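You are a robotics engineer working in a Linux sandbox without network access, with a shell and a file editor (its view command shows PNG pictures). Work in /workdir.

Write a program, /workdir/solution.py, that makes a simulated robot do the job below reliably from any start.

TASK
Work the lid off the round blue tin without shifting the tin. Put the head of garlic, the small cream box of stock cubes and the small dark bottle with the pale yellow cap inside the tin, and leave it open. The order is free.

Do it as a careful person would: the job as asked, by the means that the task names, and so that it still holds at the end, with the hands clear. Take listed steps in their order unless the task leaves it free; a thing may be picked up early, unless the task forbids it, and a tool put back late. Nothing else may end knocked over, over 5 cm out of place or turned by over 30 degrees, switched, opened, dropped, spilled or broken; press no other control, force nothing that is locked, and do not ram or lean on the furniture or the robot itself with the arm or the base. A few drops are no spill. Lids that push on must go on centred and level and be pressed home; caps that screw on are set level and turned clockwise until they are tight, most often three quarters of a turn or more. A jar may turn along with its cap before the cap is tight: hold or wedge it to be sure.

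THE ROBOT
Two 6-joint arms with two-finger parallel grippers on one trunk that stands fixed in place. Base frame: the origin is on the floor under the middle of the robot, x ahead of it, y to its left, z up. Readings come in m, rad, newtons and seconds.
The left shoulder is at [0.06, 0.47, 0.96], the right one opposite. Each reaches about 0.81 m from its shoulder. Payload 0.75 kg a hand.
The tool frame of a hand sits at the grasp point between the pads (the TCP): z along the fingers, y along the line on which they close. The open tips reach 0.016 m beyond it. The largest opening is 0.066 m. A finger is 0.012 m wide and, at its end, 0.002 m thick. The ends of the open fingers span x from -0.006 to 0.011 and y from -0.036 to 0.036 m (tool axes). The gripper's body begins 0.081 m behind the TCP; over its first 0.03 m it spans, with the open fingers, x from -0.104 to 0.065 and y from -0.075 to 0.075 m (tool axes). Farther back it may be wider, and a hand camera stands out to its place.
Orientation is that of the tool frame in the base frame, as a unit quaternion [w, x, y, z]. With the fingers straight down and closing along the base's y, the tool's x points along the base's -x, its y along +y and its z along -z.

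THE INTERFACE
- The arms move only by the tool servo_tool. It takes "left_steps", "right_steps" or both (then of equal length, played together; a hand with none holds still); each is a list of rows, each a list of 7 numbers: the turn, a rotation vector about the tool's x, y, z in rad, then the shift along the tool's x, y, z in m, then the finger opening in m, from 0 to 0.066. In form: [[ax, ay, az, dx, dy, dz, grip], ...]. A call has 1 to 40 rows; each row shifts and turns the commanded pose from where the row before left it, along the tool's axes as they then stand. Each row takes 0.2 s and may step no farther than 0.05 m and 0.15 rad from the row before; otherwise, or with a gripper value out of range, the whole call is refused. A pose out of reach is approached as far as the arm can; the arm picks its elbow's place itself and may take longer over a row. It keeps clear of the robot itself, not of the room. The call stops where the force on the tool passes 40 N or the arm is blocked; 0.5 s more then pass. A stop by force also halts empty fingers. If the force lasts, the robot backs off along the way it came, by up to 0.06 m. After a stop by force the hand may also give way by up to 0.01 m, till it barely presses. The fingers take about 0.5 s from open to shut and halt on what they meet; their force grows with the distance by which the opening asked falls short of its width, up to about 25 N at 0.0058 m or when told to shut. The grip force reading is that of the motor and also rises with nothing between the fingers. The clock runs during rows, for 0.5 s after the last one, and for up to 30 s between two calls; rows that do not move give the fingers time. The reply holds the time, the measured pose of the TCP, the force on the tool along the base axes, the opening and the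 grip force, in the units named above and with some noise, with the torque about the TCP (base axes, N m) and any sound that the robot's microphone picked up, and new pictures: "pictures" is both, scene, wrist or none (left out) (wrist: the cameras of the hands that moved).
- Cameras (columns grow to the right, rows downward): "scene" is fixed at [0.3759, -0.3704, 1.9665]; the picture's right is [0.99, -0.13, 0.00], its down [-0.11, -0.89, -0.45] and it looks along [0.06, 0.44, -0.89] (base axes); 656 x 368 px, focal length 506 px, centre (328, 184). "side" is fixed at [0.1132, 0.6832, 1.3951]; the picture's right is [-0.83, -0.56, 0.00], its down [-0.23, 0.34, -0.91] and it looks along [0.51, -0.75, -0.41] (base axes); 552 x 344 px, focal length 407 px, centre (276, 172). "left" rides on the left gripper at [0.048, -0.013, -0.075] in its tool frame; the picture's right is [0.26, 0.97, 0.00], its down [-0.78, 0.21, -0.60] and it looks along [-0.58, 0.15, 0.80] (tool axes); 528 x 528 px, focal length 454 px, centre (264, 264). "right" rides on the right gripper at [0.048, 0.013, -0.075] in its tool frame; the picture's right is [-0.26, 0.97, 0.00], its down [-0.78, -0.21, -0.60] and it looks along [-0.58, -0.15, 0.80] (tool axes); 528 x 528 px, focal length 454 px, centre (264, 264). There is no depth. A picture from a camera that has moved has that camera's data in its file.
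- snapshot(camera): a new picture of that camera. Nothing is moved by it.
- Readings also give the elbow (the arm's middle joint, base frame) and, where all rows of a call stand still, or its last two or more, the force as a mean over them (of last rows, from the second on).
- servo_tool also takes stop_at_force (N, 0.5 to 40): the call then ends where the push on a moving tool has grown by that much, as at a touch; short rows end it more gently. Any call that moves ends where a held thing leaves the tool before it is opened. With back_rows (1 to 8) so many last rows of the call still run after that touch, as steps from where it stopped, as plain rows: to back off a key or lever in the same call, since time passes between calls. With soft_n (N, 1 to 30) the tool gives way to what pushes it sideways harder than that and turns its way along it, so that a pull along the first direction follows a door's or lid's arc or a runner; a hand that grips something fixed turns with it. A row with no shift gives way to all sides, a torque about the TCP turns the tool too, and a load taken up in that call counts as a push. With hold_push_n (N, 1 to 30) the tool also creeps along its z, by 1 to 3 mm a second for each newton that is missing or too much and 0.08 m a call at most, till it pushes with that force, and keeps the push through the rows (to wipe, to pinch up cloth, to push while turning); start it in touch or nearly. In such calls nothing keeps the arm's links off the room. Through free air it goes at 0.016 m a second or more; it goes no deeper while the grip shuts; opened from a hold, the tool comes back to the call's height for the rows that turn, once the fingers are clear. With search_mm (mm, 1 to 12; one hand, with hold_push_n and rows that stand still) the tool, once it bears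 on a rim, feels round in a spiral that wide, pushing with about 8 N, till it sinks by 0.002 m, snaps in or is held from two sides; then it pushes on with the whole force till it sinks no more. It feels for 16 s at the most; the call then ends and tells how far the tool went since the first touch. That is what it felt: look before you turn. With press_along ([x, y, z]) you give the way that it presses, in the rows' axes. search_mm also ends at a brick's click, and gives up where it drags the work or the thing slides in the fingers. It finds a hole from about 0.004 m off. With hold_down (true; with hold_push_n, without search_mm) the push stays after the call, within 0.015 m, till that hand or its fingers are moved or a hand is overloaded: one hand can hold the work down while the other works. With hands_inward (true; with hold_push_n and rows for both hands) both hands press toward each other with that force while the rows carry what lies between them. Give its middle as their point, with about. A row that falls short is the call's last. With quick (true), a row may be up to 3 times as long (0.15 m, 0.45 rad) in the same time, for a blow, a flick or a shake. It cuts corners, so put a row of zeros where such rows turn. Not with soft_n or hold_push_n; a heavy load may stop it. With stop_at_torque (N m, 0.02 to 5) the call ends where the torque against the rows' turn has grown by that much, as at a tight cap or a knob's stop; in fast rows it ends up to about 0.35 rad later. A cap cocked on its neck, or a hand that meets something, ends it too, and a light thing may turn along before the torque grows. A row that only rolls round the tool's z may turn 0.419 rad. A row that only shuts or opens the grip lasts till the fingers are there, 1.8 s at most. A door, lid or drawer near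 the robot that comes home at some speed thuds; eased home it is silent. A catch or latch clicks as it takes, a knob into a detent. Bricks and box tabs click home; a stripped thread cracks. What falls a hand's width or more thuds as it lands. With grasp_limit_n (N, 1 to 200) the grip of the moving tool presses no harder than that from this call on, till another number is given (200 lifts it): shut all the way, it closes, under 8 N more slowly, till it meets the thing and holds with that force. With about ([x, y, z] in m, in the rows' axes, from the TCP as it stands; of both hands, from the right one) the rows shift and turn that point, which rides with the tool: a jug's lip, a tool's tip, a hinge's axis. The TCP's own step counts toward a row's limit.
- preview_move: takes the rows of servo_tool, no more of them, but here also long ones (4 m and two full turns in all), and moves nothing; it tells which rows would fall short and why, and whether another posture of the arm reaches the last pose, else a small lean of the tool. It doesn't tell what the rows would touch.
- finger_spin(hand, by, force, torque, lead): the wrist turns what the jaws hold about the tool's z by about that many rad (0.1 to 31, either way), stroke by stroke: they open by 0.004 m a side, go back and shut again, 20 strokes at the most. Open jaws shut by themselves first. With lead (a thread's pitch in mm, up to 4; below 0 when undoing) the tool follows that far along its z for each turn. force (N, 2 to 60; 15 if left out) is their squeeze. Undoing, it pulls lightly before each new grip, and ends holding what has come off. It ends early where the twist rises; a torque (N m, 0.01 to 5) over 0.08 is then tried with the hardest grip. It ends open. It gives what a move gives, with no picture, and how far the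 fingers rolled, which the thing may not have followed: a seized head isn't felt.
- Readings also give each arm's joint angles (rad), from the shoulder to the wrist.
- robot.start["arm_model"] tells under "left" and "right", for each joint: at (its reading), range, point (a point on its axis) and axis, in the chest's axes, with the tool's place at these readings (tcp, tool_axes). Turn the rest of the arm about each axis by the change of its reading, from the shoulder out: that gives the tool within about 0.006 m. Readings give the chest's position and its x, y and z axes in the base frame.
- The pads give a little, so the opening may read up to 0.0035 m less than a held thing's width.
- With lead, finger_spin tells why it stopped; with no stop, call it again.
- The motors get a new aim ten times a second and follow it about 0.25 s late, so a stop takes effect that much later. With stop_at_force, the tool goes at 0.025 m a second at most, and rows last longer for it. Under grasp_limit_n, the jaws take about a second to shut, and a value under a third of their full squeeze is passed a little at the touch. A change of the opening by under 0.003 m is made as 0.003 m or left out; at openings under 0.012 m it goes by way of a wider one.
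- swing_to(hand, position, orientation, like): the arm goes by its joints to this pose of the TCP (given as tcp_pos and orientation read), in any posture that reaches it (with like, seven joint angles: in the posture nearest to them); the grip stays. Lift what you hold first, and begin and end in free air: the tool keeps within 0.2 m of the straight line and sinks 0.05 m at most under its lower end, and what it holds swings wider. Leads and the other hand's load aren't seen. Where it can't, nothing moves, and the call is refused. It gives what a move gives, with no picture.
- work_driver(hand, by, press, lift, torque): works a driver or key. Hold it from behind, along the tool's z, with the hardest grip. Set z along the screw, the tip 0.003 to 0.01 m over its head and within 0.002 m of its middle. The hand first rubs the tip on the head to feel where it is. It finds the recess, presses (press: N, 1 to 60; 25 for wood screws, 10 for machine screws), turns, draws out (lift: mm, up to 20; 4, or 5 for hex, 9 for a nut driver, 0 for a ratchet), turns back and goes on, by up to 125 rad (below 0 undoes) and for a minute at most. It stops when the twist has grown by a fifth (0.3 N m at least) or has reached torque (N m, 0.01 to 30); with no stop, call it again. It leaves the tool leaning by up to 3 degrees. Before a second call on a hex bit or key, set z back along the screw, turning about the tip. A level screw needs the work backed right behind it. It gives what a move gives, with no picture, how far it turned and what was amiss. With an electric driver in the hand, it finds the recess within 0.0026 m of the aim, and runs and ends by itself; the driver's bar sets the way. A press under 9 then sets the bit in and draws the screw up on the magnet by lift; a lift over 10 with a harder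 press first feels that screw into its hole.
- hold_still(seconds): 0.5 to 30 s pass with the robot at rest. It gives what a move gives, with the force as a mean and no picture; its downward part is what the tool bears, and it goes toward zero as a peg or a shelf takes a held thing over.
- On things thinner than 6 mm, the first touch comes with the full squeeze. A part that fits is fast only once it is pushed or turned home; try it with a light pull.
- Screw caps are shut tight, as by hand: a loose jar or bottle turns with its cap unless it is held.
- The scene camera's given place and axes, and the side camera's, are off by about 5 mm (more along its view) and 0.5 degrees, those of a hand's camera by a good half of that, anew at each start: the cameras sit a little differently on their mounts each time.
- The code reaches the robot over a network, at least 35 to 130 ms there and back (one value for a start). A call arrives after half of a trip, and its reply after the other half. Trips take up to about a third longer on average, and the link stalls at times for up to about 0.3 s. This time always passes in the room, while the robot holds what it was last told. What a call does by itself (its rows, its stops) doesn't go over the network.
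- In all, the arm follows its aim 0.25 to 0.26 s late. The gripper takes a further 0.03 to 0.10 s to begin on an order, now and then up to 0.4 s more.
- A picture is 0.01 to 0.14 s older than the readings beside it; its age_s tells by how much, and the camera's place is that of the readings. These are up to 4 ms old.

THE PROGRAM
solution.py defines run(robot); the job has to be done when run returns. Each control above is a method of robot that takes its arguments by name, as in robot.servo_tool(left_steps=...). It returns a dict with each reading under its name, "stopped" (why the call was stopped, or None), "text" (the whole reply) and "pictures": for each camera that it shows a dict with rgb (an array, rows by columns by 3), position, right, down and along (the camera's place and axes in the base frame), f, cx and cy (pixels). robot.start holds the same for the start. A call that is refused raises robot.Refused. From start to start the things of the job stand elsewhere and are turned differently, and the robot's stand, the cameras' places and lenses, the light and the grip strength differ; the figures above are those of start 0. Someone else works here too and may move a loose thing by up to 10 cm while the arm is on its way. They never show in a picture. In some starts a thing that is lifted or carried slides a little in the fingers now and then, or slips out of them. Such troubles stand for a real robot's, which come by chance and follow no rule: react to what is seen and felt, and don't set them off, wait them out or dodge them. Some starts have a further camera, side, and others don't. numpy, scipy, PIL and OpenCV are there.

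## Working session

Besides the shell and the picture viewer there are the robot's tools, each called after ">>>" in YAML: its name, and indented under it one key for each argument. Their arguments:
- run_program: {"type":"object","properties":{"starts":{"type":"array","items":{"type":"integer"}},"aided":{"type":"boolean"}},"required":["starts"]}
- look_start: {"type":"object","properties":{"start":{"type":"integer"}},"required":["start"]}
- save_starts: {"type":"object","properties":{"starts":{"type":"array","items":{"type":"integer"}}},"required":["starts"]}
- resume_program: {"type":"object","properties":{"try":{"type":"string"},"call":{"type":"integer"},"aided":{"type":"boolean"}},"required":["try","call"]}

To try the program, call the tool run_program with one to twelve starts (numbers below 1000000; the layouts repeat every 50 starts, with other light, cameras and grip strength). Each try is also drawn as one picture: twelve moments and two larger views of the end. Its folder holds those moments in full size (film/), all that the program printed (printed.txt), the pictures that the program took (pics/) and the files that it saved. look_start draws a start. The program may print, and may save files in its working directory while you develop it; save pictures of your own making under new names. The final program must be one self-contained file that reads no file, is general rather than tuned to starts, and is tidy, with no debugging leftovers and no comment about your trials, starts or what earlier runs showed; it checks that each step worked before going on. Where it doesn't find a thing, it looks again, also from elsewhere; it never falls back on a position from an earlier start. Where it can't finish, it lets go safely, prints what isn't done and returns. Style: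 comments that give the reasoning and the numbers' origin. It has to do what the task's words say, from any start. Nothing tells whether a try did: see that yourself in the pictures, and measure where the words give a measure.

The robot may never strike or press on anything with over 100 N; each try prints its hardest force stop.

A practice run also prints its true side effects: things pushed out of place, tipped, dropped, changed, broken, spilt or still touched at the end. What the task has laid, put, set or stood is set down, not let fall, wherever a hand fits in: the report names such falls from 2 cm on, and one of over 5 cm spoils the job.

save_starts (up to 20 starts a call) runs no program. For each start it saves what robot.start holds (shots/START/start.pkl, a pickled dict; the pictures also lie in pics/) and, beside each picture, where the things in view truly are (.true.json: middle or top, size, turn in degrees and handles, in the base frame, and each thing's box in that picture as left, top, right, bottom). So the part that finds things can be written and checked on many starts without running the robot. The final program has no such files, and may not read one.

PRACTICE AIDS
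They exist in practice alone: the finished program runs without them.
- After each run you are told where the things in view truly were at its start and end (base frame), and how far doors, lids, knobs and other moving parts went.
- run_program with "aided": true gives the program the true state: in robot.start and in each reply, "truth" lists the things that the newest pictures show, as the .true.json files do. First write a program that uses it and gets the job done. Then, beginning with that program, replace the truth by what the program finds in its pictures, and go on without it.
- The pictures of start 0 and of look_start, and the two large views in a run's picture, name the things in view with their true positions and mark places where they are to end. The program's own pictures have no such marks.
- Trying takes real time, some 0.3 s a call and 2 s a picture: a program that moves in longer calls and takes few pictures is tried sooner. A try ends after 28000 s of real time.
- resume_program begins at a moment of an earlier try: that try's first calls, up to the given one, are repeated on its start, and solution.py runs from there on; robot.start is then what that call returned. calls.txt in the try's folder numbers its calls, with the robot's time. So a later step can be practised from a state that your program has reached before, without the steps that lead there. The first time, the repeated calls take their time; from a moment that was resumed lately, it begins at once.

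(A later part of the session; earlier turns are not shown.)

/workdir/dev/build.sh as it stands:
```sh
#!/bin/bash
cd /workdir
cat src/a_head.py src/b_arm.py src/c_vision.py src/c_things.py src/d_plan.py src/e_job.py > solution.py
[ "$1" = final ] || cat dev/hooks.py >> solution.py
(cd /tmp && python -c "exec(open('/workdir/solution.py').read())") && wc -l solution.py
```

```bash
cd /workdir; cat src/d_plan.py src/c_things.py
```

```text
# ------------------------------------------------------------------------------- the planning

def along(corners, spacing):
    """Points along a line through the corners."""
    corners = np.asarray(corners, float)
    return np.vstack([np.linspace(a, b, int(np.linalg.norm(b - a) / spacing) + 2)[:-1]
                      for a, b in zip(corners, corners[1:])] + [corners[-1:]])


# The edges of one half of the hand that can come near something, in tool axes: from the
# gripper's given sizes and from its pictures. The finger's are those of shut jaws.
FINGER_EDGES = np.vstack([
    along([[0.009, 0.003, 0.016], [0.019, 0.019, -0.035], [0.028, 0.019, -0.06]], 0.009),
    along([[-0.003, 0.003, 0.016], [-0.019, 0.019, -0.035], [-0.03, 0.019, -0.06]], 0.012),
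    along([[0.009, 0.0, 0.016], [0.028, 0.0, -0.058]], 0.009)])
BODY_EDGES = np.vstack([
    along([[0.03, 0.0, -0.075], [0.03, 0.075, -0.075], [-0.03, 0.075, -0.075]], 0.015),
    along([[0.04, 0.025, -0.073], [0.065, 0.025, -0.078], [0.065, 0.008, -0.078]], 0.012),
    along([[0.065, 0.02, -0.095], [0.065, 0.02, -0.14], [0.04, 0.02, -0.22]], 0.025),
    along([[-0.05, 0.03, -0.085], [-0.11, 0.03, -0.095], [-0.11, 0.03, -0.14]], 0.02)])
# A load is carried this far above what it passes, as it may slide by 2 cm in the fingers.
HEADROOM = 0.027
HOPELESS = 40.0


def hand_points(opening):
    half = np.vstack([FINGER_EDGES + [0, opening / 2, 0], BODY_EDGES])
    return np.vstack([half, half * [1, -1, 1]])


class Solid:
    """Something that stands on the counter: a rounded rectangle up to a height. A hollow one
    is a wall 24 mm thick, so that a hand which cuts through it has points well inside it."""

    def __init__(self, centre, radius, top, half=(0.0, 0.0), heading=0.0, hollow=False):
        self.centre, self.radius, self.top = np.asarray(centre)[:2], radius, top
        self.half, self.heading, self.hollow = half, heading, hollow

    def distance(self, points):
        x, y = points[..., 0] - self.centre[0], points[..., 1] - self.centre[1]
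        if any(self.half):
            cos, sin, _ = level(self.heading)
            x, y = (np.maximum(np.abs(cos * x + sin * y) - self.half[0], 0),
                    np.maximum(np.abs(cos * y - sin * x) - self.half[1], 0))
        side, above = np.sqrt(x * x + y * y) - self.radius, points[..., 2] - self.top
        if self.hollow:
            side = np.abs(side + 0.012) - 0.012
        return np.where((side > 0) & (above > 0), np.sqrt(side * side + above * above),
                        np.maximum(side, above))


def carried(points, pos, axes):
    """Where points given in tool axes lie, for each of an array of poses."""
    return pos[..., None, :] + points @ np.swapaxes(axes, -1, -2)


def room(points, solids):
    """The least distance to any solid, for each entry along the first axis."""
    points = points.reshape(len(points), -1, 3)
    return np.min([solid.distance(points).min(axis=1) for solid in solids], axis=0)


def tightness(gap):
    """What a gap costs. Poses are good to about 3 mm, so the cost rises steeply below 1 cm."""
    return (np.exp(np.minimum((0.008 - gap) / 0.004, 12))
            + 0.5 * np.exp(-np.maximum(gap, 0) / 0.02))


def poses_of(way, k):
    return list(zip(way[0][k], way[1][k]))


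class Planner:
    """Weighs ways to bring one thing into the tin. A way that would touch something, or that
    leaves the arm's reach, costs more than HOPELESS."""

    def __init__(self, thing, tin, solids, shunned):
        self.thing, self.tin, self.shunned = thing, tin, shunned
        self.outside = solids + [Solid(tin, TIN_RADIUS, RIM)]
        self.inside = [solid for solid in solids if apart(solid.centre, tin) < TIN_RADIUS
                       or solid.top > RIM] + [Solid(tin, TIN_RADIUS + 0.022, RIM, hollow=True)]
        line = np.linspace(thing.pos, tin, 20)
        passed = [solid.top for solid in self.outside if solid.distance(line).min() < 0.07]
        self.rise = max(passed) + HEADROOM - COUNTER

    def whole_move(self, arms):
        """The pick that is cheapest together with the put that it leads to, or None."""
        picks = []
        for choices in itertools.product(STRETCHES, self.thing.openings, self.thing.depths):
            (stretch, opening, depth), tolls = zip(*choices)
            for arm, tilt in itertools.product(arms, self.thing.tilts):
                picks += self.pick(arm, stretch, tilt, depth, opening, sum(tolls))
        best, limit, tried = None, HOPELESS, set()
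        for pick in sorted(picks, key=lambda pick: pick.cost):
            grasp = pick.arm.side, pick.poses[-1][0].round(4).tobytes()
            put = grasp not in tried and self.put(pick.arm, pick.poses[-1], limit - pick.cost)
            tried.add(grasp)
            if put:
                best, limit = pick, pick.cost + put.cost
        return best

    def pick(self, arm, stretch, tilt, depth, opening, toll):
        """The best way down to the thing and up with it for one tilt of the hand, if any."""
        thing, reach = self.thing, Reach(arm, stretch)
        pos, axes, cost = thing.grasps(reach, tilt, depth)
        fine = reach.covers(pos, axes) & reach.covers(pos + 0.012 * UP, axes)
        if not fine.any():
            return []
        pos, axes, cost = pos[fine, None], axes[fine, None], cost[fine]
        # The way in starts 7.5 cm back, where the camera has the whole thing in view.
        back = axes @ [0.012, 0.0, -0.075] * [[1.0], [0.4], [0.0]] + np.outer([0, 0.008, 0], UP)
        down = reach.pull_in(pos + back, axes)
        over = reach.pull_in(down[0][:, :1] + np.outer([0.05, 0.0], UP), down[1][:, :1])
        up = reach.pull_in(pos + np.outer([0, 0.012, 0.03, 0.06, 0.09, self.rise], UP), axes)
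        hand = np.concatenate([carried(hand_points(OPEN), *over),
                               carried(hand_points(opening), *down),
                               carried(hand_points(thing.width), *up)], axis=1)
        load = thing.pos + thing.hull @ about(2, thing.heading).T + (up[0] - pos)[:, 2:, None]
        gap = np.minimum(room(hand, self.outside), hand[..., 2].min(axis=(1, 2)) - COUNTER + 0.004)
        # The jars and the cooker at the back are not known one by one. So no part of the hand
        # should get much farther back than the thing itself.
        behind = np.maximum(hand[..., 0].max(axis=(1, 2)) - thing.pos[0] - 0.03, 0)
        cost = (cost + toll + tightness(gap) + tightness(room(load, self.outside) + 0.008)
                + thing.crowding * behind + HOPELESS * ~reach.covers(*down).all(axis=1))
        k = np.argmin(cost)
        return [SimpleNamespace(arm=arm, poses=poses_of(down, k), lift=poses_of(up, k)[1:],
                                opening=opening, cost=cost[k], gap=gap[k])]

    def put(self, arm, grasp, limit=HOPELESS):
        """The best way down into the tin for a hand that shut in the pose grasp; None if it
        costs more than limit."""
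        best = None
        for stretch, toll in STRETCHES:
            put = toll < limit and self.put_within(Reach(arm, stretch), grasp, toll, limit)
            if put and put.cost < limit:
                best, limit = put, put.cost
        return best

    def put_within(self, reach, grasp, toll, limit):
        thing, tin = self.thing, self.tin
        middle, body = thing.held(*grasp)
        radius, angle, aside, tip, hover = grid(
            np.arange(0.0, 0.06, 0.011), thing.slot + np.radians(np.arange(-120, 121, 15)),
            thing.asides, range(len(thing.tips)), thing.hovers)
        spot = tin + radius[:, None] * np.c_[np.cos(angle), np.sin(angle), 0 * angle]
        resting = thing.resting(grasp[1])
        facing = np.arctan2(-resting[0, 1], resting[1, 1])
        tipped = about(1, -np.asarray(thing.tips)) @ about(2, -facing) @ resting
        spot[:, 2] = TIN_FLOOR + hover - (tipped[:, 2] @ (body - middle).T).min(axis=1)[tip]
        # How far it sinks when let go. 2 cm already count as a fall, so it gets dear before that.
        drop = np.maximum(spot[:, 2] - TIN_FLOOR - thing.height, hover)
        cost = (toll + thing.tip_cost * np.abs(thing.tips)[tip] + 0.5 * aside ** 2
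                + 150 * drop + 700 * np.maximum(drop - 0.015, 0) + HOPELESS * 2 * (drop > 0.038)
                + thing.slot_cost * apart(spot, tin + 0.05 * level(thing.slot))
                + sum(6 * ramp(apart(spot, place), 0.025, 0.0) for place in self.shunned))
        spot, aside, tip, hover, cost = (v[cost < limit] for v in (spot, aside, tip, hover, cost))
        heading = reach.heading(spot) + aside
        axes = about(2, heading) @ tipped[tip]
        pos = spot - axes @ middle
        keep = np.flatnonzero(reach.covers(pos + 0.015 * UP, axes))
        if not len(keep):
            return None
        # Only the places with most room at the bottom are worth checking all the way down.
        hand = hand_points(thing.release)
        for thinned, count in ((7, 600), (1, 60)):
            first = cost[keep] + sum(
                tightness(room(carried(points[::thinned], pos[keep], axes[keep]), self.inside))
                for points in (hand, body))
            keep = keep[np.argsort(first)[:count]]
        rises = np.outer([self.rise + COUNTER - TIN_FLOOR, 0.085, 0.06, 0.04, 0.02, 0.0], UP)
        way = reach.lean(pos[keep, None] + rises, axes[keep, None])
        gaps = [room(carried(points, *way), self.inside) for points in (hand, body)]
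        cost = (cost[keep] + tightness(gaps[0]) + tightness(gaps[1])
                + HOPELESS * ~reach.covers(*way).all(axis=1))
        k = np.argmin(cost)
        end = type(thing)(at_height(spot[keep[k]], TIN_FLOOR + thing.height),
                          thing.heading + heading[keep[k]] - facing)
        return SimpleNamespace(poses=poses_of(way, k), hover=hover[keep[k]], end=end,
                               cost=cost[k], gap=min(gaps[0][k], gaps[1][k]), drop=spot[keep[k], 2] - end.pos[2])


# -------------------------------------------------------------------------------- the things

def placed(points, pos, heading):
    """Where points of a body lie, for each of an array of places and headings."""
    return pos[:, None] + np.asarray(points) @ np.swapaxes(about(2, heading), 1, 2)


def coloured(view, points, yellow, red, leeway):
    """Whether the points are well lit and have these tints, give or take a camera's cast."""
    off = np.abs(view.at(view.yellow, points) - yellow) + np.abs(view.at(view.red, points) - red)
    return share(off, leeway + 0.15, leeway) * share(view.at(view.light, points), -1.1, -0.7)


def on_counter(view, ring):
    """1 where most of the ring is beige counter, down to 0.5 where none of it is."""
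    beige = np.minimum(view.at(view.warm, ring), 0.2 * view.at(view.light, ring) + 0.25)
    return 0.5 + 0.5 * ramp(share(beige, 0.02, 0.1), 0.2, 0.7)


def pale_cap(view, centres):
    """Whether there is a blob of the cap's size that is a lighter yellow than all round it."""
    inner, outer = view.halo(centres, 0.0075), view.halo(centres, 0.015)
    paleness = view.light + 1.5 * np.minimum(view.yellow, 0.4) - 2 * np.abs(view.red - 0.07)
    return (share(view.at(paleness, inner) - view.at(paleness, outer), 0.05, 0.3)
            * coloured(view, inner, 0.25, 0.07, 0.33))


class Thing:
    """A thing in one of the ways that it can rest: how it looks, and how it is taken.

    match() scores places from 0 to 1 by comparing the picture just inside and just outside the
    outline that the thing would have there. grasps() lists poses of the hand with their costs.
    Its colours are those of the pictures, in the logarithms of View.
    """

    headings = (0.0,)                   # turns that match() has to be tried with
    doubt = 0.0                         # taken off the score of a way to rest that is unusual
    depths = ((0.0, 0.0),)              # how much deeper the fingers may go, each with its cost
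    tips, tip_cost = (0.0,), 0.0        # how far it may be tipped when set down (rad)
    asides = np.arange(-0.4, 0.41, 0.2)  # how far the hand may be turned in the tin (rad)
    hovers = (0.0,)                     # how far short of the floor, where the hand won't fit
    slot_cost, crowding = 15.0, 10.0    # costs a metre: off its slot, and toward the jars

    def __init__(self, pos, heading=0.0, score=0.0):
        self.pos, self.heading, self.score = np.array(pos, float), heading, score
        self.weight = np.zeros((2, 2))

    def agrees(self, seen):
        """Whether a sighting has this shape, place and turn, as far as sightings are exact."""
        period = len(self.headings) * np.pi / 12
        twist = (seen.heading - self.heading + period / 2) % period - period / 2
        return type(seen) is type(self) and apart(seen.pos, self.pos) < 0.02 and abs(twist) < 0.2

    def merge(self, seen, view):
        """Take a sighting in. Across the view it is good to about a hundredth of the distance;
        along it, an error in the camera's height counts the more the flatter the view is."""
        line = seen.pos - view.eye
        ahead = line[:2] / (np.linalg.norm(line[:2]) + 1e-9)
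        across = 0.01 * np.linalg.norm(line)
        along = across + 0.005 * np.linalg.norm(line[:2]) / abs(line[2])
        weight = np.eye(2) / across ** 2 + np.outer(ahead, ahead) * (along ** -2 - across ** -2)
        self.weight += weight
        self.pos[:2] += np.linalg.solve(self.weight, weight @ (seen.pos - self.pos)[:2])
        self.heading = seen.heading

    def solid(self):
        return Solid(self.pos, self.radius, self.pos[2] + self.height)

    def held(self, pos, axes):
        """Its middle and its hull in the axes of a hand that shuts on it; the jaws centre it."""
        middle = ((self.pos - pos) @ axes) * [1, 0, 1]
        return middle, middle + self.hull @ about(2, self.heading).T @ axes

    def resting(self, axes):
        """The best axes to set it down with, for a hand that took it with these."""
        return axes


class Knob(Thing):
    """The lid's chrome knob. The lid's top is what it stands on."""

    height, width, squeeze, release = KNOB_HEIGHT, 0.020, 200, 0.05
    hold = np.array([0.002, 0.0, 0.007])    # its place between the pads, in tool axes

    @classmethod
    def match(cls, view, pos, heading, inside):
        inner, outer = (view.at(view.yellow, view.halo(pos + 0.002 * UP, r)) for r in (0.006, 0.014))
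        return share(inner - outer, 0.1, 0.35)


class Garlic(Thing):
    height, radius, width, squeeze, release = 0.023, 0.025, 0.046, 14, 0.057
    hull = rings([(0.01, -0.023), (0.02, -0.016), (0.024, -0.004), (0.02, 0.009), (0.004, 0.023)], 10)
    openings, depths = ((OPEN, 0.0),), ((0.004, 0.0), (0.0, 1.0))
    slot, tilts = np.radians(240), np.r_[0.2:0.95:0.1, 0.97, 1.03]
    tips, tip_cost = np.arange(0.1, -0.66, -0.05), 0.5
    hovers = 0.0, 0.005, 0.01, 0.015, 0.025, 0.035

    @classmethod
    def match(cls, view, pos, heading, inside):
        """A plain pinkish ball: less yellow than the counter, redder and lighter than the tin."""
        core, inner, outer = (view.halo(pos, r) for r in (0.008, 0.0175, 0.028))

        def fall(image, a=inner, b=outer):
            return view.at(image, a) - view.at(image, b)

        if inside:
            edge = 0.5 * fall(view.red) + 0.2 * np.clip(fall(view.light), -0.3, 0.3)
        else:
            edge = 0.25 * np.clip(fall(view.light), 0.0, 0.2) - fall(view.yellow)
        uneven = np.abs(fall(view.warm, core, inner)) + 0.12 * np.abs(fall(view.light, core, inner))
        score = share(edge, 0.015, 0.07) * share(uneven, 0.13, 0.055)
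        score *= coloured(view, core, 0.02, 0.05, 0.15)
        return score if inside else score * on_counter(view, view.halo(pos, 0.042))

    def grasps(self, reach, tilt, depth):
        """Round its widest part, from any side."""
        aside, roll = grid(np.arange(-0.9, 0.91, 0.15), np.arange(-1.2, 1.21, 0.4))
        axes = tool_axes(reach.heading(self.pos) + aside, tilt, roll)
        pos = self.pos - 0.002 * UP - axes @ [0.002, 0, 0.009 - depth]
        return pos, axes, 0.5 * aside ** 2 + roll ** 2


class Bar(Thing):
    """A thing that is longer than it is wide, and is taken across from above."""

    tilts, sways = np.arange(0.0, 0.85, 0.1), np.arange(-0.4, 0.41, 0.05)
    tips, tip_cost = (0.0, -0.07, 0.07, -0.14, 0.14), 3.0
    hovers = 0.0, 0.005, 0.01, 0.015, 0.025

    def __init_subclass__(cls):
        cls.half = np.array(cls.half)
        cls.width, cls.height = 2 * cls.half[1], cls.half[2]
        if "hull" not in vars(cls):
            cls.hull = np.array(grid([-1, -0.5, 0, 0.5, 1], [-1, 1], [-1, 0, 1])).T * cls.half
        # The jaws open less, at a cost, where a finger has to get in beside the tin.
        cls.openings = [(min(cls.width + spare, OPEN), cost)
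                        for spare, cost in ((0.028, 0.0), (0.018, 1.0), (0.012, 3.0))]
        cls.release = min(cls.width + 0.012, OPEN)

    def solid(self):
        return Solid(self.pos, 0.0, self.pos[2] + self.height, self.half[:2], self.heading)

    def grasps(self, reach, tilt, depth):
        flip, sway, ahead = grid([0, np.pi], self.sways, [0, 0.008, -0.008, 0.016])
        heading = self.heading + flip
        axes = about(2, heading) @ about(0, sway) @ tool_axes(0.0, tilt)
        point = (self.pos + about(2, self.heading) @ self.handle() - depth * UP
                 + ahead[:, None] * about(2, heading)[..., 0])
        aside = 1 - np.cos(heading - reach.heading(self.pos))
        return point - axes @ [0.002, 0, 0.007], axes, 8 * np.abs(sway) + aside + 20 * np.abs(ahead)


class Box(Bar):
    half = 0.035, 0.015, 0.025
    headings = np.arange(0, np.pi, np.pi / 12)
    squeeze, depths = 12, ((0.008, 0.0), (0.0, 1.5))
    slot, slot_cost = np.radians(115), 40.0

    def handle(self):
        return (self.height - 0.008) * UP

    @classmethod
    def match(cls, view, pos, heading, inside):
        """The top face: a white oblong, with letters along its middle. All four sides have to
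        show, and no white may lie farther out, or part of a larger face would pass for it."""
        steps = np.linspace(-0.8, 0.8, 4)
        edge = np.array([[x, y, 1] for y in (-1, 1) for x in steps]
                        + [[x, y, 1] for x in (-1, 1) for y in steps])
        inner, *outer = (placed(edge * cls.half + out * np.trunc(edge) * [1, 1, 0], pos, heading)
                         for out in (-0.0035, 0.0035, 0.009, 0.016))
        fall = view.at(view.white, inner) - np.fmax.reduce(view.at(view.white, np.array(outer)))
        sides = share(fall.reshape(-1, 4, 4), 0.02, 0.2)
        middle = placed([[x, 0, 1] * cls.half for x in np.linspace(-0.6, 0.6, 12)], pos, heading)
        letters = share(np.abs(np.diff(view.at(view.white, middle))), 0.02, 0.1)
        score = (0.7 * sides.mean(axis=1) + 0.3 * sides.min(axis=1)) * (0.7 + 0.3 * ramp(letters, 0.05, 0.4))
        score *= coloured(view, inner, 0.06, 0.05, 0.2)
        return score if inside else score * on_counter(view, outer[-1])


class FlatBox(Box):
    half, doubt = (0.035, 0.025, 0.015), 0.03
    depths = ((0.002, 0.0),)


class TallBox(Box):
    half, doubt = (0.025, 0.015, 0.035), 0.08


class Bottle(Thing):
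    """Upright it is taken by its cap, which stays above the tin's rim when it is set down."""

    height, radius, width, squeeze, release = 0.055, 0.019, 0.021, 200, 0.042
    hull = rings([(0.019, z) for z in (-0.055, -0.035, -0.012, 0.015)] + [(0.0105, 0.055)], 10)
    openings = ((0.048, 0.0),)
    slot, tilts, crowding = 0.0, np.arange(0.3, 1.4, 0.05), 60.0
    tips, tip_cost = (0.0, -0.05, 0.05), 20.0

    @classmethod
    def match(cls, view, pos, heading, inside):
        """A pale yellow cap over dark contents; close by and aslant also the label's edges."""
        cap, contents = pos + 0.049 * UP, pos + 0.018 * UP
        pale, dark = (view.at(view.light, view.halo(*ring)) for ring in ((cap, 0.0075), (contents, 0.013)))
        score = pale_cap(view, cap) * ramp(share(pale - dark, 0.3, 0.7), 0.1, 0.6)
        around = view.at(view.light, view.halo(contents, 0.025))
        score *= 0.4 + 0.6 * ramp(share(around - dark, 0.1, 0.5), 0.1, 0.6)

        toward = view.eye - pos
        facing = np.arctan2(toward[:, 1], toward[:, 0])

        def band(z):
            arc = [0.019 * level(a) + z * UP for a in np.linspace(-0.8, 0.8, 7)]
            return view.at(view.light, placed(arc, pos, facing))

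        label = share(band(0.006) - band(0.014), 0.1, 0.6)
        if not inside:
            label = (label + share(band(-0.032) - band(-0.042), 0.1, 0.6)) / 2
        shown = ramp(apart(view.eye, pos) / np.abs(toward[:, 2]), 0.25, 0.6) * (toward[:, 2] < 0.5)
        return score * (1 - 0.5 * shown * ramp(label, 0.7, 0.1))

    def grasps(self, reach, tilt, depth):
        aside = np.arange(-0.8, 0.81, 0.1)
        axes = tool_axes(reach.heading(self.pos) + aside, tilt)
        return self.pos + 0.046 * UP - axes @ [0.002, 0, 0.002], axes, 0.5 * aside ** 2


class LyingBottle(Bar):
    """The bottle after a fall. It is taken round its label and laid into the tin."""

    half, hull = (0.055, 0.019, 0.019), Bottle.hull @ about(1, np.pi / 2).T
    headings, doubt = np.arange(0, 2 * np.pi, np.pi / 12), 0.15
    squeeze, slot, slot_cost = 200, 0.0, 5.0
    tilts, sways = np.arange(0.0, 1.15, 0.1), np.arange(-0.6, 0.61, 0.05)
    tips, tip_cost, hovers = np.arange(0.3, -0.61, -0.15), 0.5, (0.0, 0.008, 0.016, 0.028)
    asides = np.arange(-1.2, 1.21, 0.2)

    def handle(self):
        return np.array([-0.012, 0.0, 0.002])

    def resting(self, axes):
        """It is round, so the hand may turn about its axis till the jaws are level."""
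        sway = np.arctan(axes[2, 1] / (axes[:, 1] @ level(self.heading + np.pi / 2)))
        return turn(-sway * level(self.heading)) @ axes

    @classmethod
    def match(cls, view, pos, heading, inside):
        """From foot to cap: dark, light label, dark, and the pale yellow cap."""
        def across(x, z, y=(-0.008, -0.003, 0.003, 0.008)):
            return placed([[x, side, z] for side in y], pos, heading)

        def light(*where):
            return view.at(view.light, across(*where))

        foot, band = light(-0.045, 0.017), light(0.015, 0.017)
        beside = (-0.028, -0.025, 0.025, 0.028)
        stripes = np.stack([light(-0.032, 0.017) - foot, light(0.005, 0.017) - band,
                            light(-0.045, 0.0, beside) - foot, light(0.015, 0.0, beside) - band])
        stripes = share(stripes, 0.15, 0.6)
        cap = pale_cap(view, placed([[0.049, 0.0, 0.0]], pos, heading)[:, 0])
        score = (0.7 * stripes.mean(axis=0) + 0.3 * stripes.min(axis=0)) * ramp(cap, 0.1, 0.7)
        ring = placed(rings([(1.0, 0.0)], 14) * [0.075, 0.04, 0.0], pos, heading)
        return score if inside else score * on_counter(view, ring)


# The box needs the most room and goes first. The bottle stands above the rim and goes last.
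KINDS = {"box of stock cubes": (Box, FlatBox, TallBox),
         "head of garlic": (Garlic,),
         "small bottle": (Bottle, LyingBottle)}


def search(view, shape, around, radius, floor=COUNTER, count=4):
    """The places within radius that look most like the shape, best first."""
    inside = floor == TIN_FLOOR
    steps = np.arange(-radius, radius + 1e-6, 0.005 if radius > 0.02 else 0.003)
    dx, dy = grid(steps, steps)
    pos = at_height(around, floor + shape.height) + np.c_[dx, dy, 0 * dx]
    # Only what lies before the robot and within 0.8 m of a shoulder can be fetched.
    near = np.minimum(*(apart(pos, shoulder) for shoulder in SHOULDER.values())) < 0.8
    pos = pos[(np.hypot(dx, dy) <= radius) & (pos[:, 0] > 0.22) & near]
    if not len(pos):
        return []
    scores = np.array([shape.match(view, pos, np.full(len(pos), heading), inside)
                       for heading in shape.headings])
    left, found = scores.max(axis=0), []
    fine = np.arange(-0.006, 0.0061, 0.0015)
    dx, dy, twist = grid(fine, fine, np.arange(-0.2, 0.21, 0.05) if len(scores) > 1 else [0.0])
    while len(found) < count and left.max() > 0.15:
        k = np.argmax(left)
        middle, heading = pos[k], shape.headings[np.argmax(scores[:, k])]
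        left[apart(pos, middle) < 0.03] = 0
        # The score is flat within a few millimetres of the true place: take that flat's middle.
        for _ in range(2):
            trial = middle + np.c_[dx, dy, 0 * dx]
            score = shape.match(view, trial, heading + twist, inside)
            weight = np.exp((score - score.max()) / 0.04)
            middle = np.average(trial, axis=0, weights=weight)
            heading += np.average(twist, weights=weight)
        found.append(shape(middle, heading, score.max() - shape.doubt))
    return sorted(found, key=lambda thing: -thing.score)


def find(view, shapes, around, radius, least, floor=COUNTER):
    """Sightings of any of the shapes that score at least so much, best first."""
    found = [thing for shape in shapes for thing in search(view, shape, around, radius, floor)]
    return sorted((thing for thing in found if thing.score >= least), key=lambda t: -t.score)
```

```bash
cd /workdir; cat src/c_vision.py; cat dev/hooks.py
```

```text
# ------------------------------------------------------------------------------ the pictures

# The outline of an open finger's end in tool axes, and the wider part behind it.
FINGER = np.array([[0.0168, 0.0572, -0.030], [0.0088, 0.0333, 0.016],
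                   [-0.0014, 0.0333, 0.016], [-0.0175, 0.0377, -0.030]])
FINGER_ROOT = np.array([[0.026, 0.060, -0.050], [0.026, 0.039, -0.050],
                        [-0.030, 0.039, -0.058], [-0.030, 0.060, -0.058]])


def blur(image, sigma):
    return cv2.GaussianBlur(image, (0, 0), sigma)


class View:
    """A picture with its camera. Colours are kept as logarithms, so that shade only changes
    the light and a colour cast only adds a constant to the two tints."""

    def __init__(self, picture):
        self.rgb = picture["rgb"]
        self.eye = np.array(picture["position"], float)
        self.axes = np.array([picture["right"], picture["down"], picture["along"]], float)
        self.f = picture["f"]
        self.centre = np.array([picture["cx"], picture["cy"]]) - 0.5
        self.smooth = blur(self.rgb.astype(np.float32), 0.8)
        logs = np.log(self.smooth + 6)
        self.red = logs[..., 0] - logs[..., 1]
        self.yellow = logs[..., 1] - logs[..., 2]
        self.warm = self.red + self.yellow
        # Light is counted from that of the beige counter, which fills much of any picture.
        beige = logs[..., 0][(self.warm > 0.1) & (self.warm < 0.5)]
        usual = float(np.percentile(beige if beige.size > 1000 else logs, 70))
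        self.light = logs[..., 0] - usual
        self.white = logs[..., 2] - np.abs(self.yellow) - usual
        self.free = np.ones(self.light.shape, np.float32)

    def project(self, points):
        local = (np.asarray(points) - self.eye) @ self.axes.T
        return self.centre + self.f * local[..., :2] / np.maximum(local[..., 2:], 1e-3)

    def ray(self, pixels):
        d = (np.asarray(pixels, float) - self.centre) / self.f
        d = d @ self.axes[:2] + self.axes[2]
        return d / np.linalg.norm(d, axis=-1, keepdims=True)

    def on_level(self, pixels, z):
        d = self.ray(pixels)
        return self.eye + d * (z - self.eye[2]) / np.minimum(d[..., 2:], -1e-3)

    def sample(self, image, pixels):
        """Values of an image at the pixels; zero outside the picture."""
        flat = np.asarray(pixels, np.float32).reshape(-1, 2)
        rows = np.pad(flat, ((0, -len(flat) % 1024), (0, 0))).reshape(-1, 1024, 2)
        values = cv2.remap(image, rows, None, cv2.INTER_LINEAR).ravel()
        return values[:len(flat)].reshape(pixels.shape[:-1])

    def at(self, image, points):
        """Values of an image at points in space; NaN where they are out of sight."""
        pixels = self.project(points)
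        return np.where(self.sample(self.free, pixels) > 0.99, self.sample(image, pixels), np.nan)

    def halo(self, centres, radius, count=12):
        """A ring round each centre, square to the line of sight: the outline of a ball."""
        sight = centres - self.eye
        across = np.cross(sight, self.axes[0])
        across /= np.linalg.norm(across, axis=-1, keepdims=True)
        other = np.cross(sight, across) / np.linalg.norm(sight, axis=-1, keepdims=True)
        a = np.arange(count)[:, None] * 2 * np.pi / count
        return centres[:, None] + radius * (np.cos(a) * across[:, None] + np.sin(a) * other[:, None])

    def hide(self, points, margin=2):
        hull = cv2.convexHull(np.clip(self.project(points), -4000, 4000).astype(np.int32))
        cv2.fillConvexPoly(self.free, hull, 0)
        cv2.polylines(self.free, [hull], True, 0, 2 * margin + 1)

    def hide_fingers(self, width):
        self.free[:] = 1
        finger = np.vstack([FINGER, FINGER_ROOT]) + [0, (width - OPEN) / 2, 0]
        for side in (1, -1):
            self.hide(self.hand[0] + (finger * [1, side, 1]) @ self.hand[1].T)


def share(values, low, high):
    """How far the values have come from low to high, on average. Hidden ones count as 0.3."""
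    return np.nan_to_num(ramp(values, low, high), nan=0.3).mean(axis=-1)


def rings(profile, n=48):
    """Points on a body of revolution, from its (radius, height) pairs."""
    a = np.arange(n) * 2 * np.pi / n
    return np.vstack([np.c_[r * np.cos(a), r * np.sin(a), np.full(n, z)] for r, z in profile])


def along_line(view, pos, axes, corners, spacing=4.0):
    """Evenly spread points on a line of the body, with their outward normals in the picture."""
    px = view.project(pos + corners @ axes.T)
    length = np.r_[0, np.cumsum(np.linalg.norm(np.diff(px, axis=0), axis=1))]
    count = int(np.clip(length[-1] / spacing, 24, 240))
    at = (np.arange(count) + 0.5) * length[-1] / count
    k = np.clip(np.searchsorted(length, at) - 1, 0, len(px) - 2)
    part = ((at - length[k]) / (length[k + 1] - length[k] + 1e-9))[:, None]
    d = px[k + 1] - px[k]
    d /= np.linalg.norm(d, axis=1, keepdims=True) + 1e-9
    return corners[k] + part * (corners[k + 1] - corners[k]), np.c_[d[:, 1], -d[:, 0]]


def silhouette(body):
    """The outline of a convex body, as a function of the view and the body's pose."""
    def outline(view, pos, axes):
        px = view.project(pos + body @ axes.T).astype(np.float32)
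        hull = cv2.convexHull(px, returnPoints=False).ravel()
        return along_line(view, pos, axes, body[np.r_[hull, hull[0]]])
    return outline


def finger_outline(view, pos, axes):
    parts = [along_line(view, pos, axes, line, 3) for line in (FINGER[::-1], FINGER * [1, -1, 1])]
    return np.vstack([p[0] for p in parts]), np.vstack([p[1] for p in parts])


def find_edges(view, feature, px, normals, reach):
    """Along each normal: how far off the steepest fall of the feature lies, and how deep it is."""
    side = int(np.clip(reach / 3, 2, 5))
    steps = np.arange(-reach - side, reach + side + 1)
    lines = px[:, None] + steps[None, :, None] * normals[:, None]
    kernel = np.r_[np.arange(1, side + 1), 0, -np.arange(side, 0, -1)].astype(np.float32)
    kernel /= kernel[:side].sum()
    free = cv2.erode(view.sample(view.free, lines), np.ones((1, len(kernel))))[:, side:-side] > 0.99
    fall = cv2.filter2D(view.sample(feature, lines), -1, kernel[None])[:, side:-side] * free
    best = np.argmax(fall * (1 - 0.3 * (steps[side:-side] / reach) ** 2), axis=1)
    i, k = np.arange(len(px)), np.clip(best, 1, 2 * reach - 1)
    a, b, c = fall[i, k - 1], fall[i, k], fall[i, k + 1]
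    fine = np.clip(0.5 * (a - c) / np.minimum(a - 2 * b + c, -1e-6), -1, 1)
    return k + fine - reach, fall[i, best], free[:, reach]


class Fit:
    """Moves an outline onto the edges of a feature image that is high inside the thing.

    spread says how far the pose may be off (three shifts, three turns); the search narrows
    through reaches (pixels); a fall of the feature by step counts as a full edge.
    """

    def __init__(self, view, feature, outline, pos, axes, spread, reaches, step=0.3):
        spread, x = np.asarray(spread, float), np.zeros(6)

        def pose(x):
            return pos + x[:3] * spread[:3], turn(x[3:] * spread[3:]) @ axes

        def pixels(x):
            p, r = pose(x)
            return view.project(p + points @ r.T)

        def across(x):
            return (pixels(x) * normals).sum(axis=1)

        for reach in reaches:
            points, normals = outline(view, *pose(x))
            off, fall, seen = find_edges(view, feature, pixels(x), normals, reach)
            edges = pixels(x) + off[:, None] * normals
            goal, trust = across(x) + off, ramp(fall, 0.3 * step, step)
            for scale in np.geomspace(reach, max(1.0, reach / 6), 5):
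                now = across(x)
                slope = np.stack([(across(x + 1e-3 * e) - now) / 1e-3 for e in np.eye(6)], axis=1)
                weight = trust / (1 + ((goal - now) / scale) ** 2) ** 2 / (2.0 + scale) ** 2
                x = x + np.linalg.solve(slope.T @ (slope * weight[:, None]) + np.eye(6),
                                        slope.T @ (weight * (goal - now)) - x)
        hit = trust * (np.abs(goal - across(x)) < 2.5) * seen
        self.pos, self.axes = pose(x)
        self.quality = hit.sum() / max(seen.sum(), 1)
        self.seen = seen.mean()
        self.edges = edges[hit > 0.2]


LID_OUTLINE = silhouette(rings([(LID_RADIUS, 0.0)], 96))
TIN_OUTLINE = silhouette(rings([(TIN_RADIUS, 0.0), (TIN_RADIUS, COUNTER - RIM)], 96))


def reaches_for(view, centre, distance):
    """Search widths in pixels, from what the distance makes at the centre down to a few."""
    first = distance * view.f / np.linalg.norm(centre - view.eye)
    return np.geomspace(np.clip(first, 6, 70), 4, 6).round().astype(int).tolist() + [4]


def fit_lid(view, centre, spread=0.03, rise=0.03, tip=0.06):
    """The edge of the lid's top. The walls get less light and are under half as blue."""
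    blue = view.smooth[..., 2] - view.smooth[..., 0]
    top = blue[(view.yellow < -0.35) & (view.free > 0)]
    feature = np.clip(blue / max(np.percentile(top, 70) if top.size else 0, 40), 0.15, 1.0)
    return Fit(view, feature.astype(np.float32), LID_OUTLINE, centre, np.eye(3),
               [spread, spread, rise, tip, tip, 0], reaches_for(view, centre, 1.4 * spread))


def fit_tin(view, centre):
    """The open tin's outline: blue outside and grey inside, it is colder than the counter."""
    return Fit(view, ramp(view.warm, 0.2, -0.1), TIN_OUTLINE, centre, np.eye(3),
               [0.01, 0.01, 0, 0, 0, 0], reaches_for(view, centre, 0.02))


def blueness(view, centres):
    """How much of a lid-sized disc round each centre has the lid's deep blue."""
    disc = np.asarray(centres)[..., None, :] + rings([(0.03, 0), (0.06, 0), (0.085, 0)], 12)
    return share(-view.at(view.yellow, disc), 0.25, 0.4)


def find_lid(view, z):
    """The middle of the lid's top, taken to lie at height z; None if it is not in view."""
    x, y = grid(np.arange(0.25, 0.85, 0.01), np.arange(-0.7, 0.8, 0.01))
    centres = np.c_[x, y, np.full(len(x), z)]
    score = blueness(view, centres)
    if score.max() < 0.7:
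        return None
    middle = centres[score > score.max() - 0.02].mean(axis=0)
    fit = fit_lid(view, middle, spread=0.02, rise=0.0, tip=0.0)
    return fit.pos if fit.quality > 0.4 else middle


def bare(view, points):
    """Whether the picture shows plain counter or steel at the points: no deep colour or dark."""
    plain = ((view.light > -1.3) & (np.abs(view.red - 0.04) < 0.16)
             & (np.abs(view.yellow - 0.07) < 0.18))
    return view.at(blur(plain.astype(np.float32), 2), points) > 0.5


def find_eye_error(views):
    """The camera sits up to 3 mm off its given place; the fingertips in its pictures show it."""
    found = []
    for view in views:
        view.free[:] = 1
        dark = 1 - ramp(np.log(view.smooth.max(axis=2) + 6), 4.1, 4.9)
        fit = Fit(view, dark, finger_outline, *view.hand, [0.004] * 3 + [0] * 3, (40, 30, 16, 8, 4))
        if fit.quality > 0.6:
            found.append((fit.pos - view.hand[0]) @ view.hand[1])
    return np.median(found, axis=0) if found else np.zeros(3)


def calibrate(arm, views, centre):
    """Find the joint offsets with which all views show the lid level and at the given centre."""
    sights = []
    for view in views:
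        fit = fit_lid(view, centre)
        if fit.quality > 0.45 and fit.seen > 0.4:
            sights.append((view, fit.edges))
    if len(sights) < 3:
        return False
    # Expected sizes: 2 to 3 degrees a joint, and the scene camera's error for the centre.
    spread = np.array([0.02, 0.015, 0.015, 0.045, 0.03, 0.045, 0.012, 0.012, 0.004])

    def misses(x):
        arm.offset, arm.shift = np.split(x * spread, [6])
        parts = [x]
        for view, edges in sights:
            arm.place(view)
            out = view.on_level(edges, centre[2]) - centre
            out /= np.linalg.norm(out, axis=1, keepdims=True)
            rim = centre + LID_RADIUS * out
            tangent = view.project(rim + 0.001 * np.cross(UP, out)) - view.project(rim)
            normal = tangent[:, ::-1] * [1, -1] / np.linalg.norm(tangent, axis=1, keepdims=True)
            # The points of one outline err together: a view counts as six of one pixel each.
            parts.append(((edges - view.project(rim)) * normal).sum(axis=1) * np.sqrt(6 / len(edges)))
        return np.concatenate(parts)

    best = least_squares(misses, np.r_[arm.offset, arm.shift] / spread).x
    arm.miss = np.sqrt(np.sum(misses(best)[9:] ** 2) / (6 * len(sights)))
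    return arm.miss < 4.0




# ======== development hooks (not part of the final program) ========
import pickle as _pk, time as _tm
np.set_printoptions(precision=4, suppress=True, linewidth=220)
LOG = []; TRUTH = {}; _F = open('dbg.txt', 'w'); CLOCK = [0]
def dbg(*a): print(f'[{CLOCK[0]:.0f}]', *a, file=_F, flush=True)
def mm(x): return np.round(np.asarray(x) * 1000, 1)
def _truth(r):
    t = r.get('truth')
    if t is None: return {}
    if isinstance(t, dict): t = t['things']
    t = {o['name']: o for o in t}; TRUTH.update(t); return t
class Spy:
    def __init__(s, robot):
        s._r = robot; s.start = robot.start; s.Refused = robot.Refused; _truth(robot.start); s.reply = robot.start
    def __getattr__(s, n):
        f = getattr(s._r, n)
        def g(**k):
            r = f(**k); t = _truth(r)
            if 'clock' in r: CLOCK[0] = r['clock']; s.reply = r
            if r.get('stopped'): dbg('STOP', n, r['stopped'])
            if 'heard' in r.get('text', ''): dbg('HEARD', [l for l in r['text'].split('\n') if 'heard' in l])
            if n == 'snapshot':
                import inspect
                LOG.append(dict(cam=k['camera'], pic=r['pictures'][k['camera']], T=t, clock=CLOCK[0], tag='>'.join(f.function for f in inspect.stack(0)[1:7][::-1] if not f.function.startswith('_') and f.function not in ('look', '<lambda>', 'do', 'run', '<module>')),
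                                last={a: b for a, b in s.reply.items() if a not in ('pictures', 'truth', 'text', 'arm_model')}))
            return r
        return g
_look = Arm.look
def look(self):
    v = _look(self); LOG[-1].update(offset=self.offset.copy(), shift=self.shift.copy(), eye_error=self.eye_error.copy(), joints=self.joints.copy(), width=self.width); return v
Arm.look = look
_follow = Arm.follow
def follow(self, poses, *a, **k):
    ok = _follow(self, poses, *a, **k); p, R = self.pose()
    if not len(poses): return
    dbg('  go', self.side[0], mm(poses[-1][0]), 'tilt', round(float(np.degrees(np.arccos(-R[2, 2])))), 'err', mm(p - poses[-1][0]), np.round(np.degrees(turn_between(poses[-1][1], R)), 1), 'trim', mm(self.trim[:3]), 'w', self.width)
    return ok
Arm.follow = follow
TN = dict(zip(KINDS, ('box of stock cubes', 'head of garlic', 'bottle of vanilla essence')))
SH = [np.zeros(3)]
def _tp(name):
    o = TRUTH.get(TN.get(name, name)); return np.array(o['centre'], float) + SH[0] if o else np.full(3, np.nan)
def _wrap(owner, name):
    def deco(w):
        f = getattr(owner, name) if owner else globals()[name]
        def _g(*a, **k): return w(f, *a, **k)
        setattr(owner, name, _g) if owner else globals().__setitem__(name, _g)
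    return deco
@_wrap(Job, 'get_ready')
def _w(f, s):
    f(s)
    if 'lid' in TRUTH: SH[0] = (s.tin - TRUTH['lid']['centre']) * [1, 1, 0]
    dbg('READY', mm(s.tin), 'scene err', mm(SH[0]), [(round(a.miss, 2), np.degrees(a.offset).round(1), mm(a.shift)) for a in s.arms])
@_wrap(Job, 'spot_for_lid')
def _w(f, s):
    r = f(s); dbg('SPOT', mm(r - s.tin)); return r
@_wrap(None, 'search')
def _w(f, view, shape, around, radius, *a, **k):
    r = f(view, shape, around, radius, *a, **k)
    n = [n for n in KINDS if shape in KINDS[n]]; t = _tp(n[0] if n else 'lid')
    dbg('  see', len(LOG) - 1, shape.__name__, radius, [(round(float(x.score), 2), mm(x.pos - t)[:2].tolist()) for x in r[:3]]); return r
@_wrap(None, 'fit_tin')
def _w(f, view, centre):
    r = f(view, centre); dbg('  tin', len(LOG) - 1, round(float(r.quality), 2), mm(r.pos - centre), 'blue', blueness(view, centre).round(2)); return r
@_wrap(Job, 'pick_up')
def _w(f, s, name, thing, pick):
    dbg('PICK', name, pick.arm.side, 'cost', round(pick.cost, 1), 'gap', mm(pick.gap), 'open', mm(pick.opening), 'err', mm(thing.pos - _tp(name)))
    r = f(s, name, thing, pick); dbg('GOT', name, 'err', mm(thing.pos - _tp(name)), 'w', pick.arm.width); return r
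@_wrap(Job, 'put_in')
def _w(f, s, name, thing, pick, grasp):
    CUR[:] = name, s
    r = f(s, name, thing, pick, grasp); dbg('PUT', name, mm(r.pos - s.tin)); return r
CUR = []
@_wrap(None, 'set_down')
def _w(f, arm, way, *a):
    if TRUTH and len(way) == 6 and DATA: arm.look(); arm.robot.snapshot(camera='scene'); fit_tin(View(LOG[-1]['pic']), CUR[1].tin)
    r = f(arm, way, *a); z = ''
    if TRUTH and CUR: arm.look(); z = 'foot', mm(TRUTH[TN[CUR[0]]]['foot_top_z'][0] - TIN_FLOOR), 'tilt', TRUTH[TN[CUR[0]]]['tilt']
    dbg('DOWN', mm(r), a, z, 'w', arm.width); return r
@_wrap(Job, 'look_inside')
def _w(f, s, name, arm, end=None):
    r = f(s, name, arm, end); dbg('INSIDE', name, r and round(float(r.score), 2), 'true-planned', end and mm(_tp(name) - end.pos), 'tilt', TRUTH.get(TN[name], {}).get('tilt')); return r
@_wrap(Arm, 'grip')
def _w(f, s, opening, **k):
    f(s, opening, **k); dbg('  grip', s.side[0], opening, s.width)
MOVES = []
@_wrap(Arm, 'send')
def _w(f, s, rows, **k):
    q0 = s.joints.copy(); r = f(s, rows, **k)
    MOVES.append(dict(side=s.side, ok=r, q0=q0, q=s.joints.copy(), aim=inverse(s.side, *s.aim)[0], way=s.way.copy(), held=s.holds(), n=len(rows), clock=CLOCK[0], grip=not np.any(np.array(rows)[:, :6]))); return r
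_print = print
def print(*a, **k):
    if 'file' not in k: dbg('PRINT', *a)
    _print(*a, **k)
DATA = False
_run = run
def run(robot):
    try: _run(Spy(robot))
    finally: _pk.dump(LOG, open('log.pkl', 'wb')); _pk.dump(MOVES, open('moves.pkl', 'wb'))
```

```bash
cd /workdir; dev/build.sh
```

```text
1667 solution.py
```

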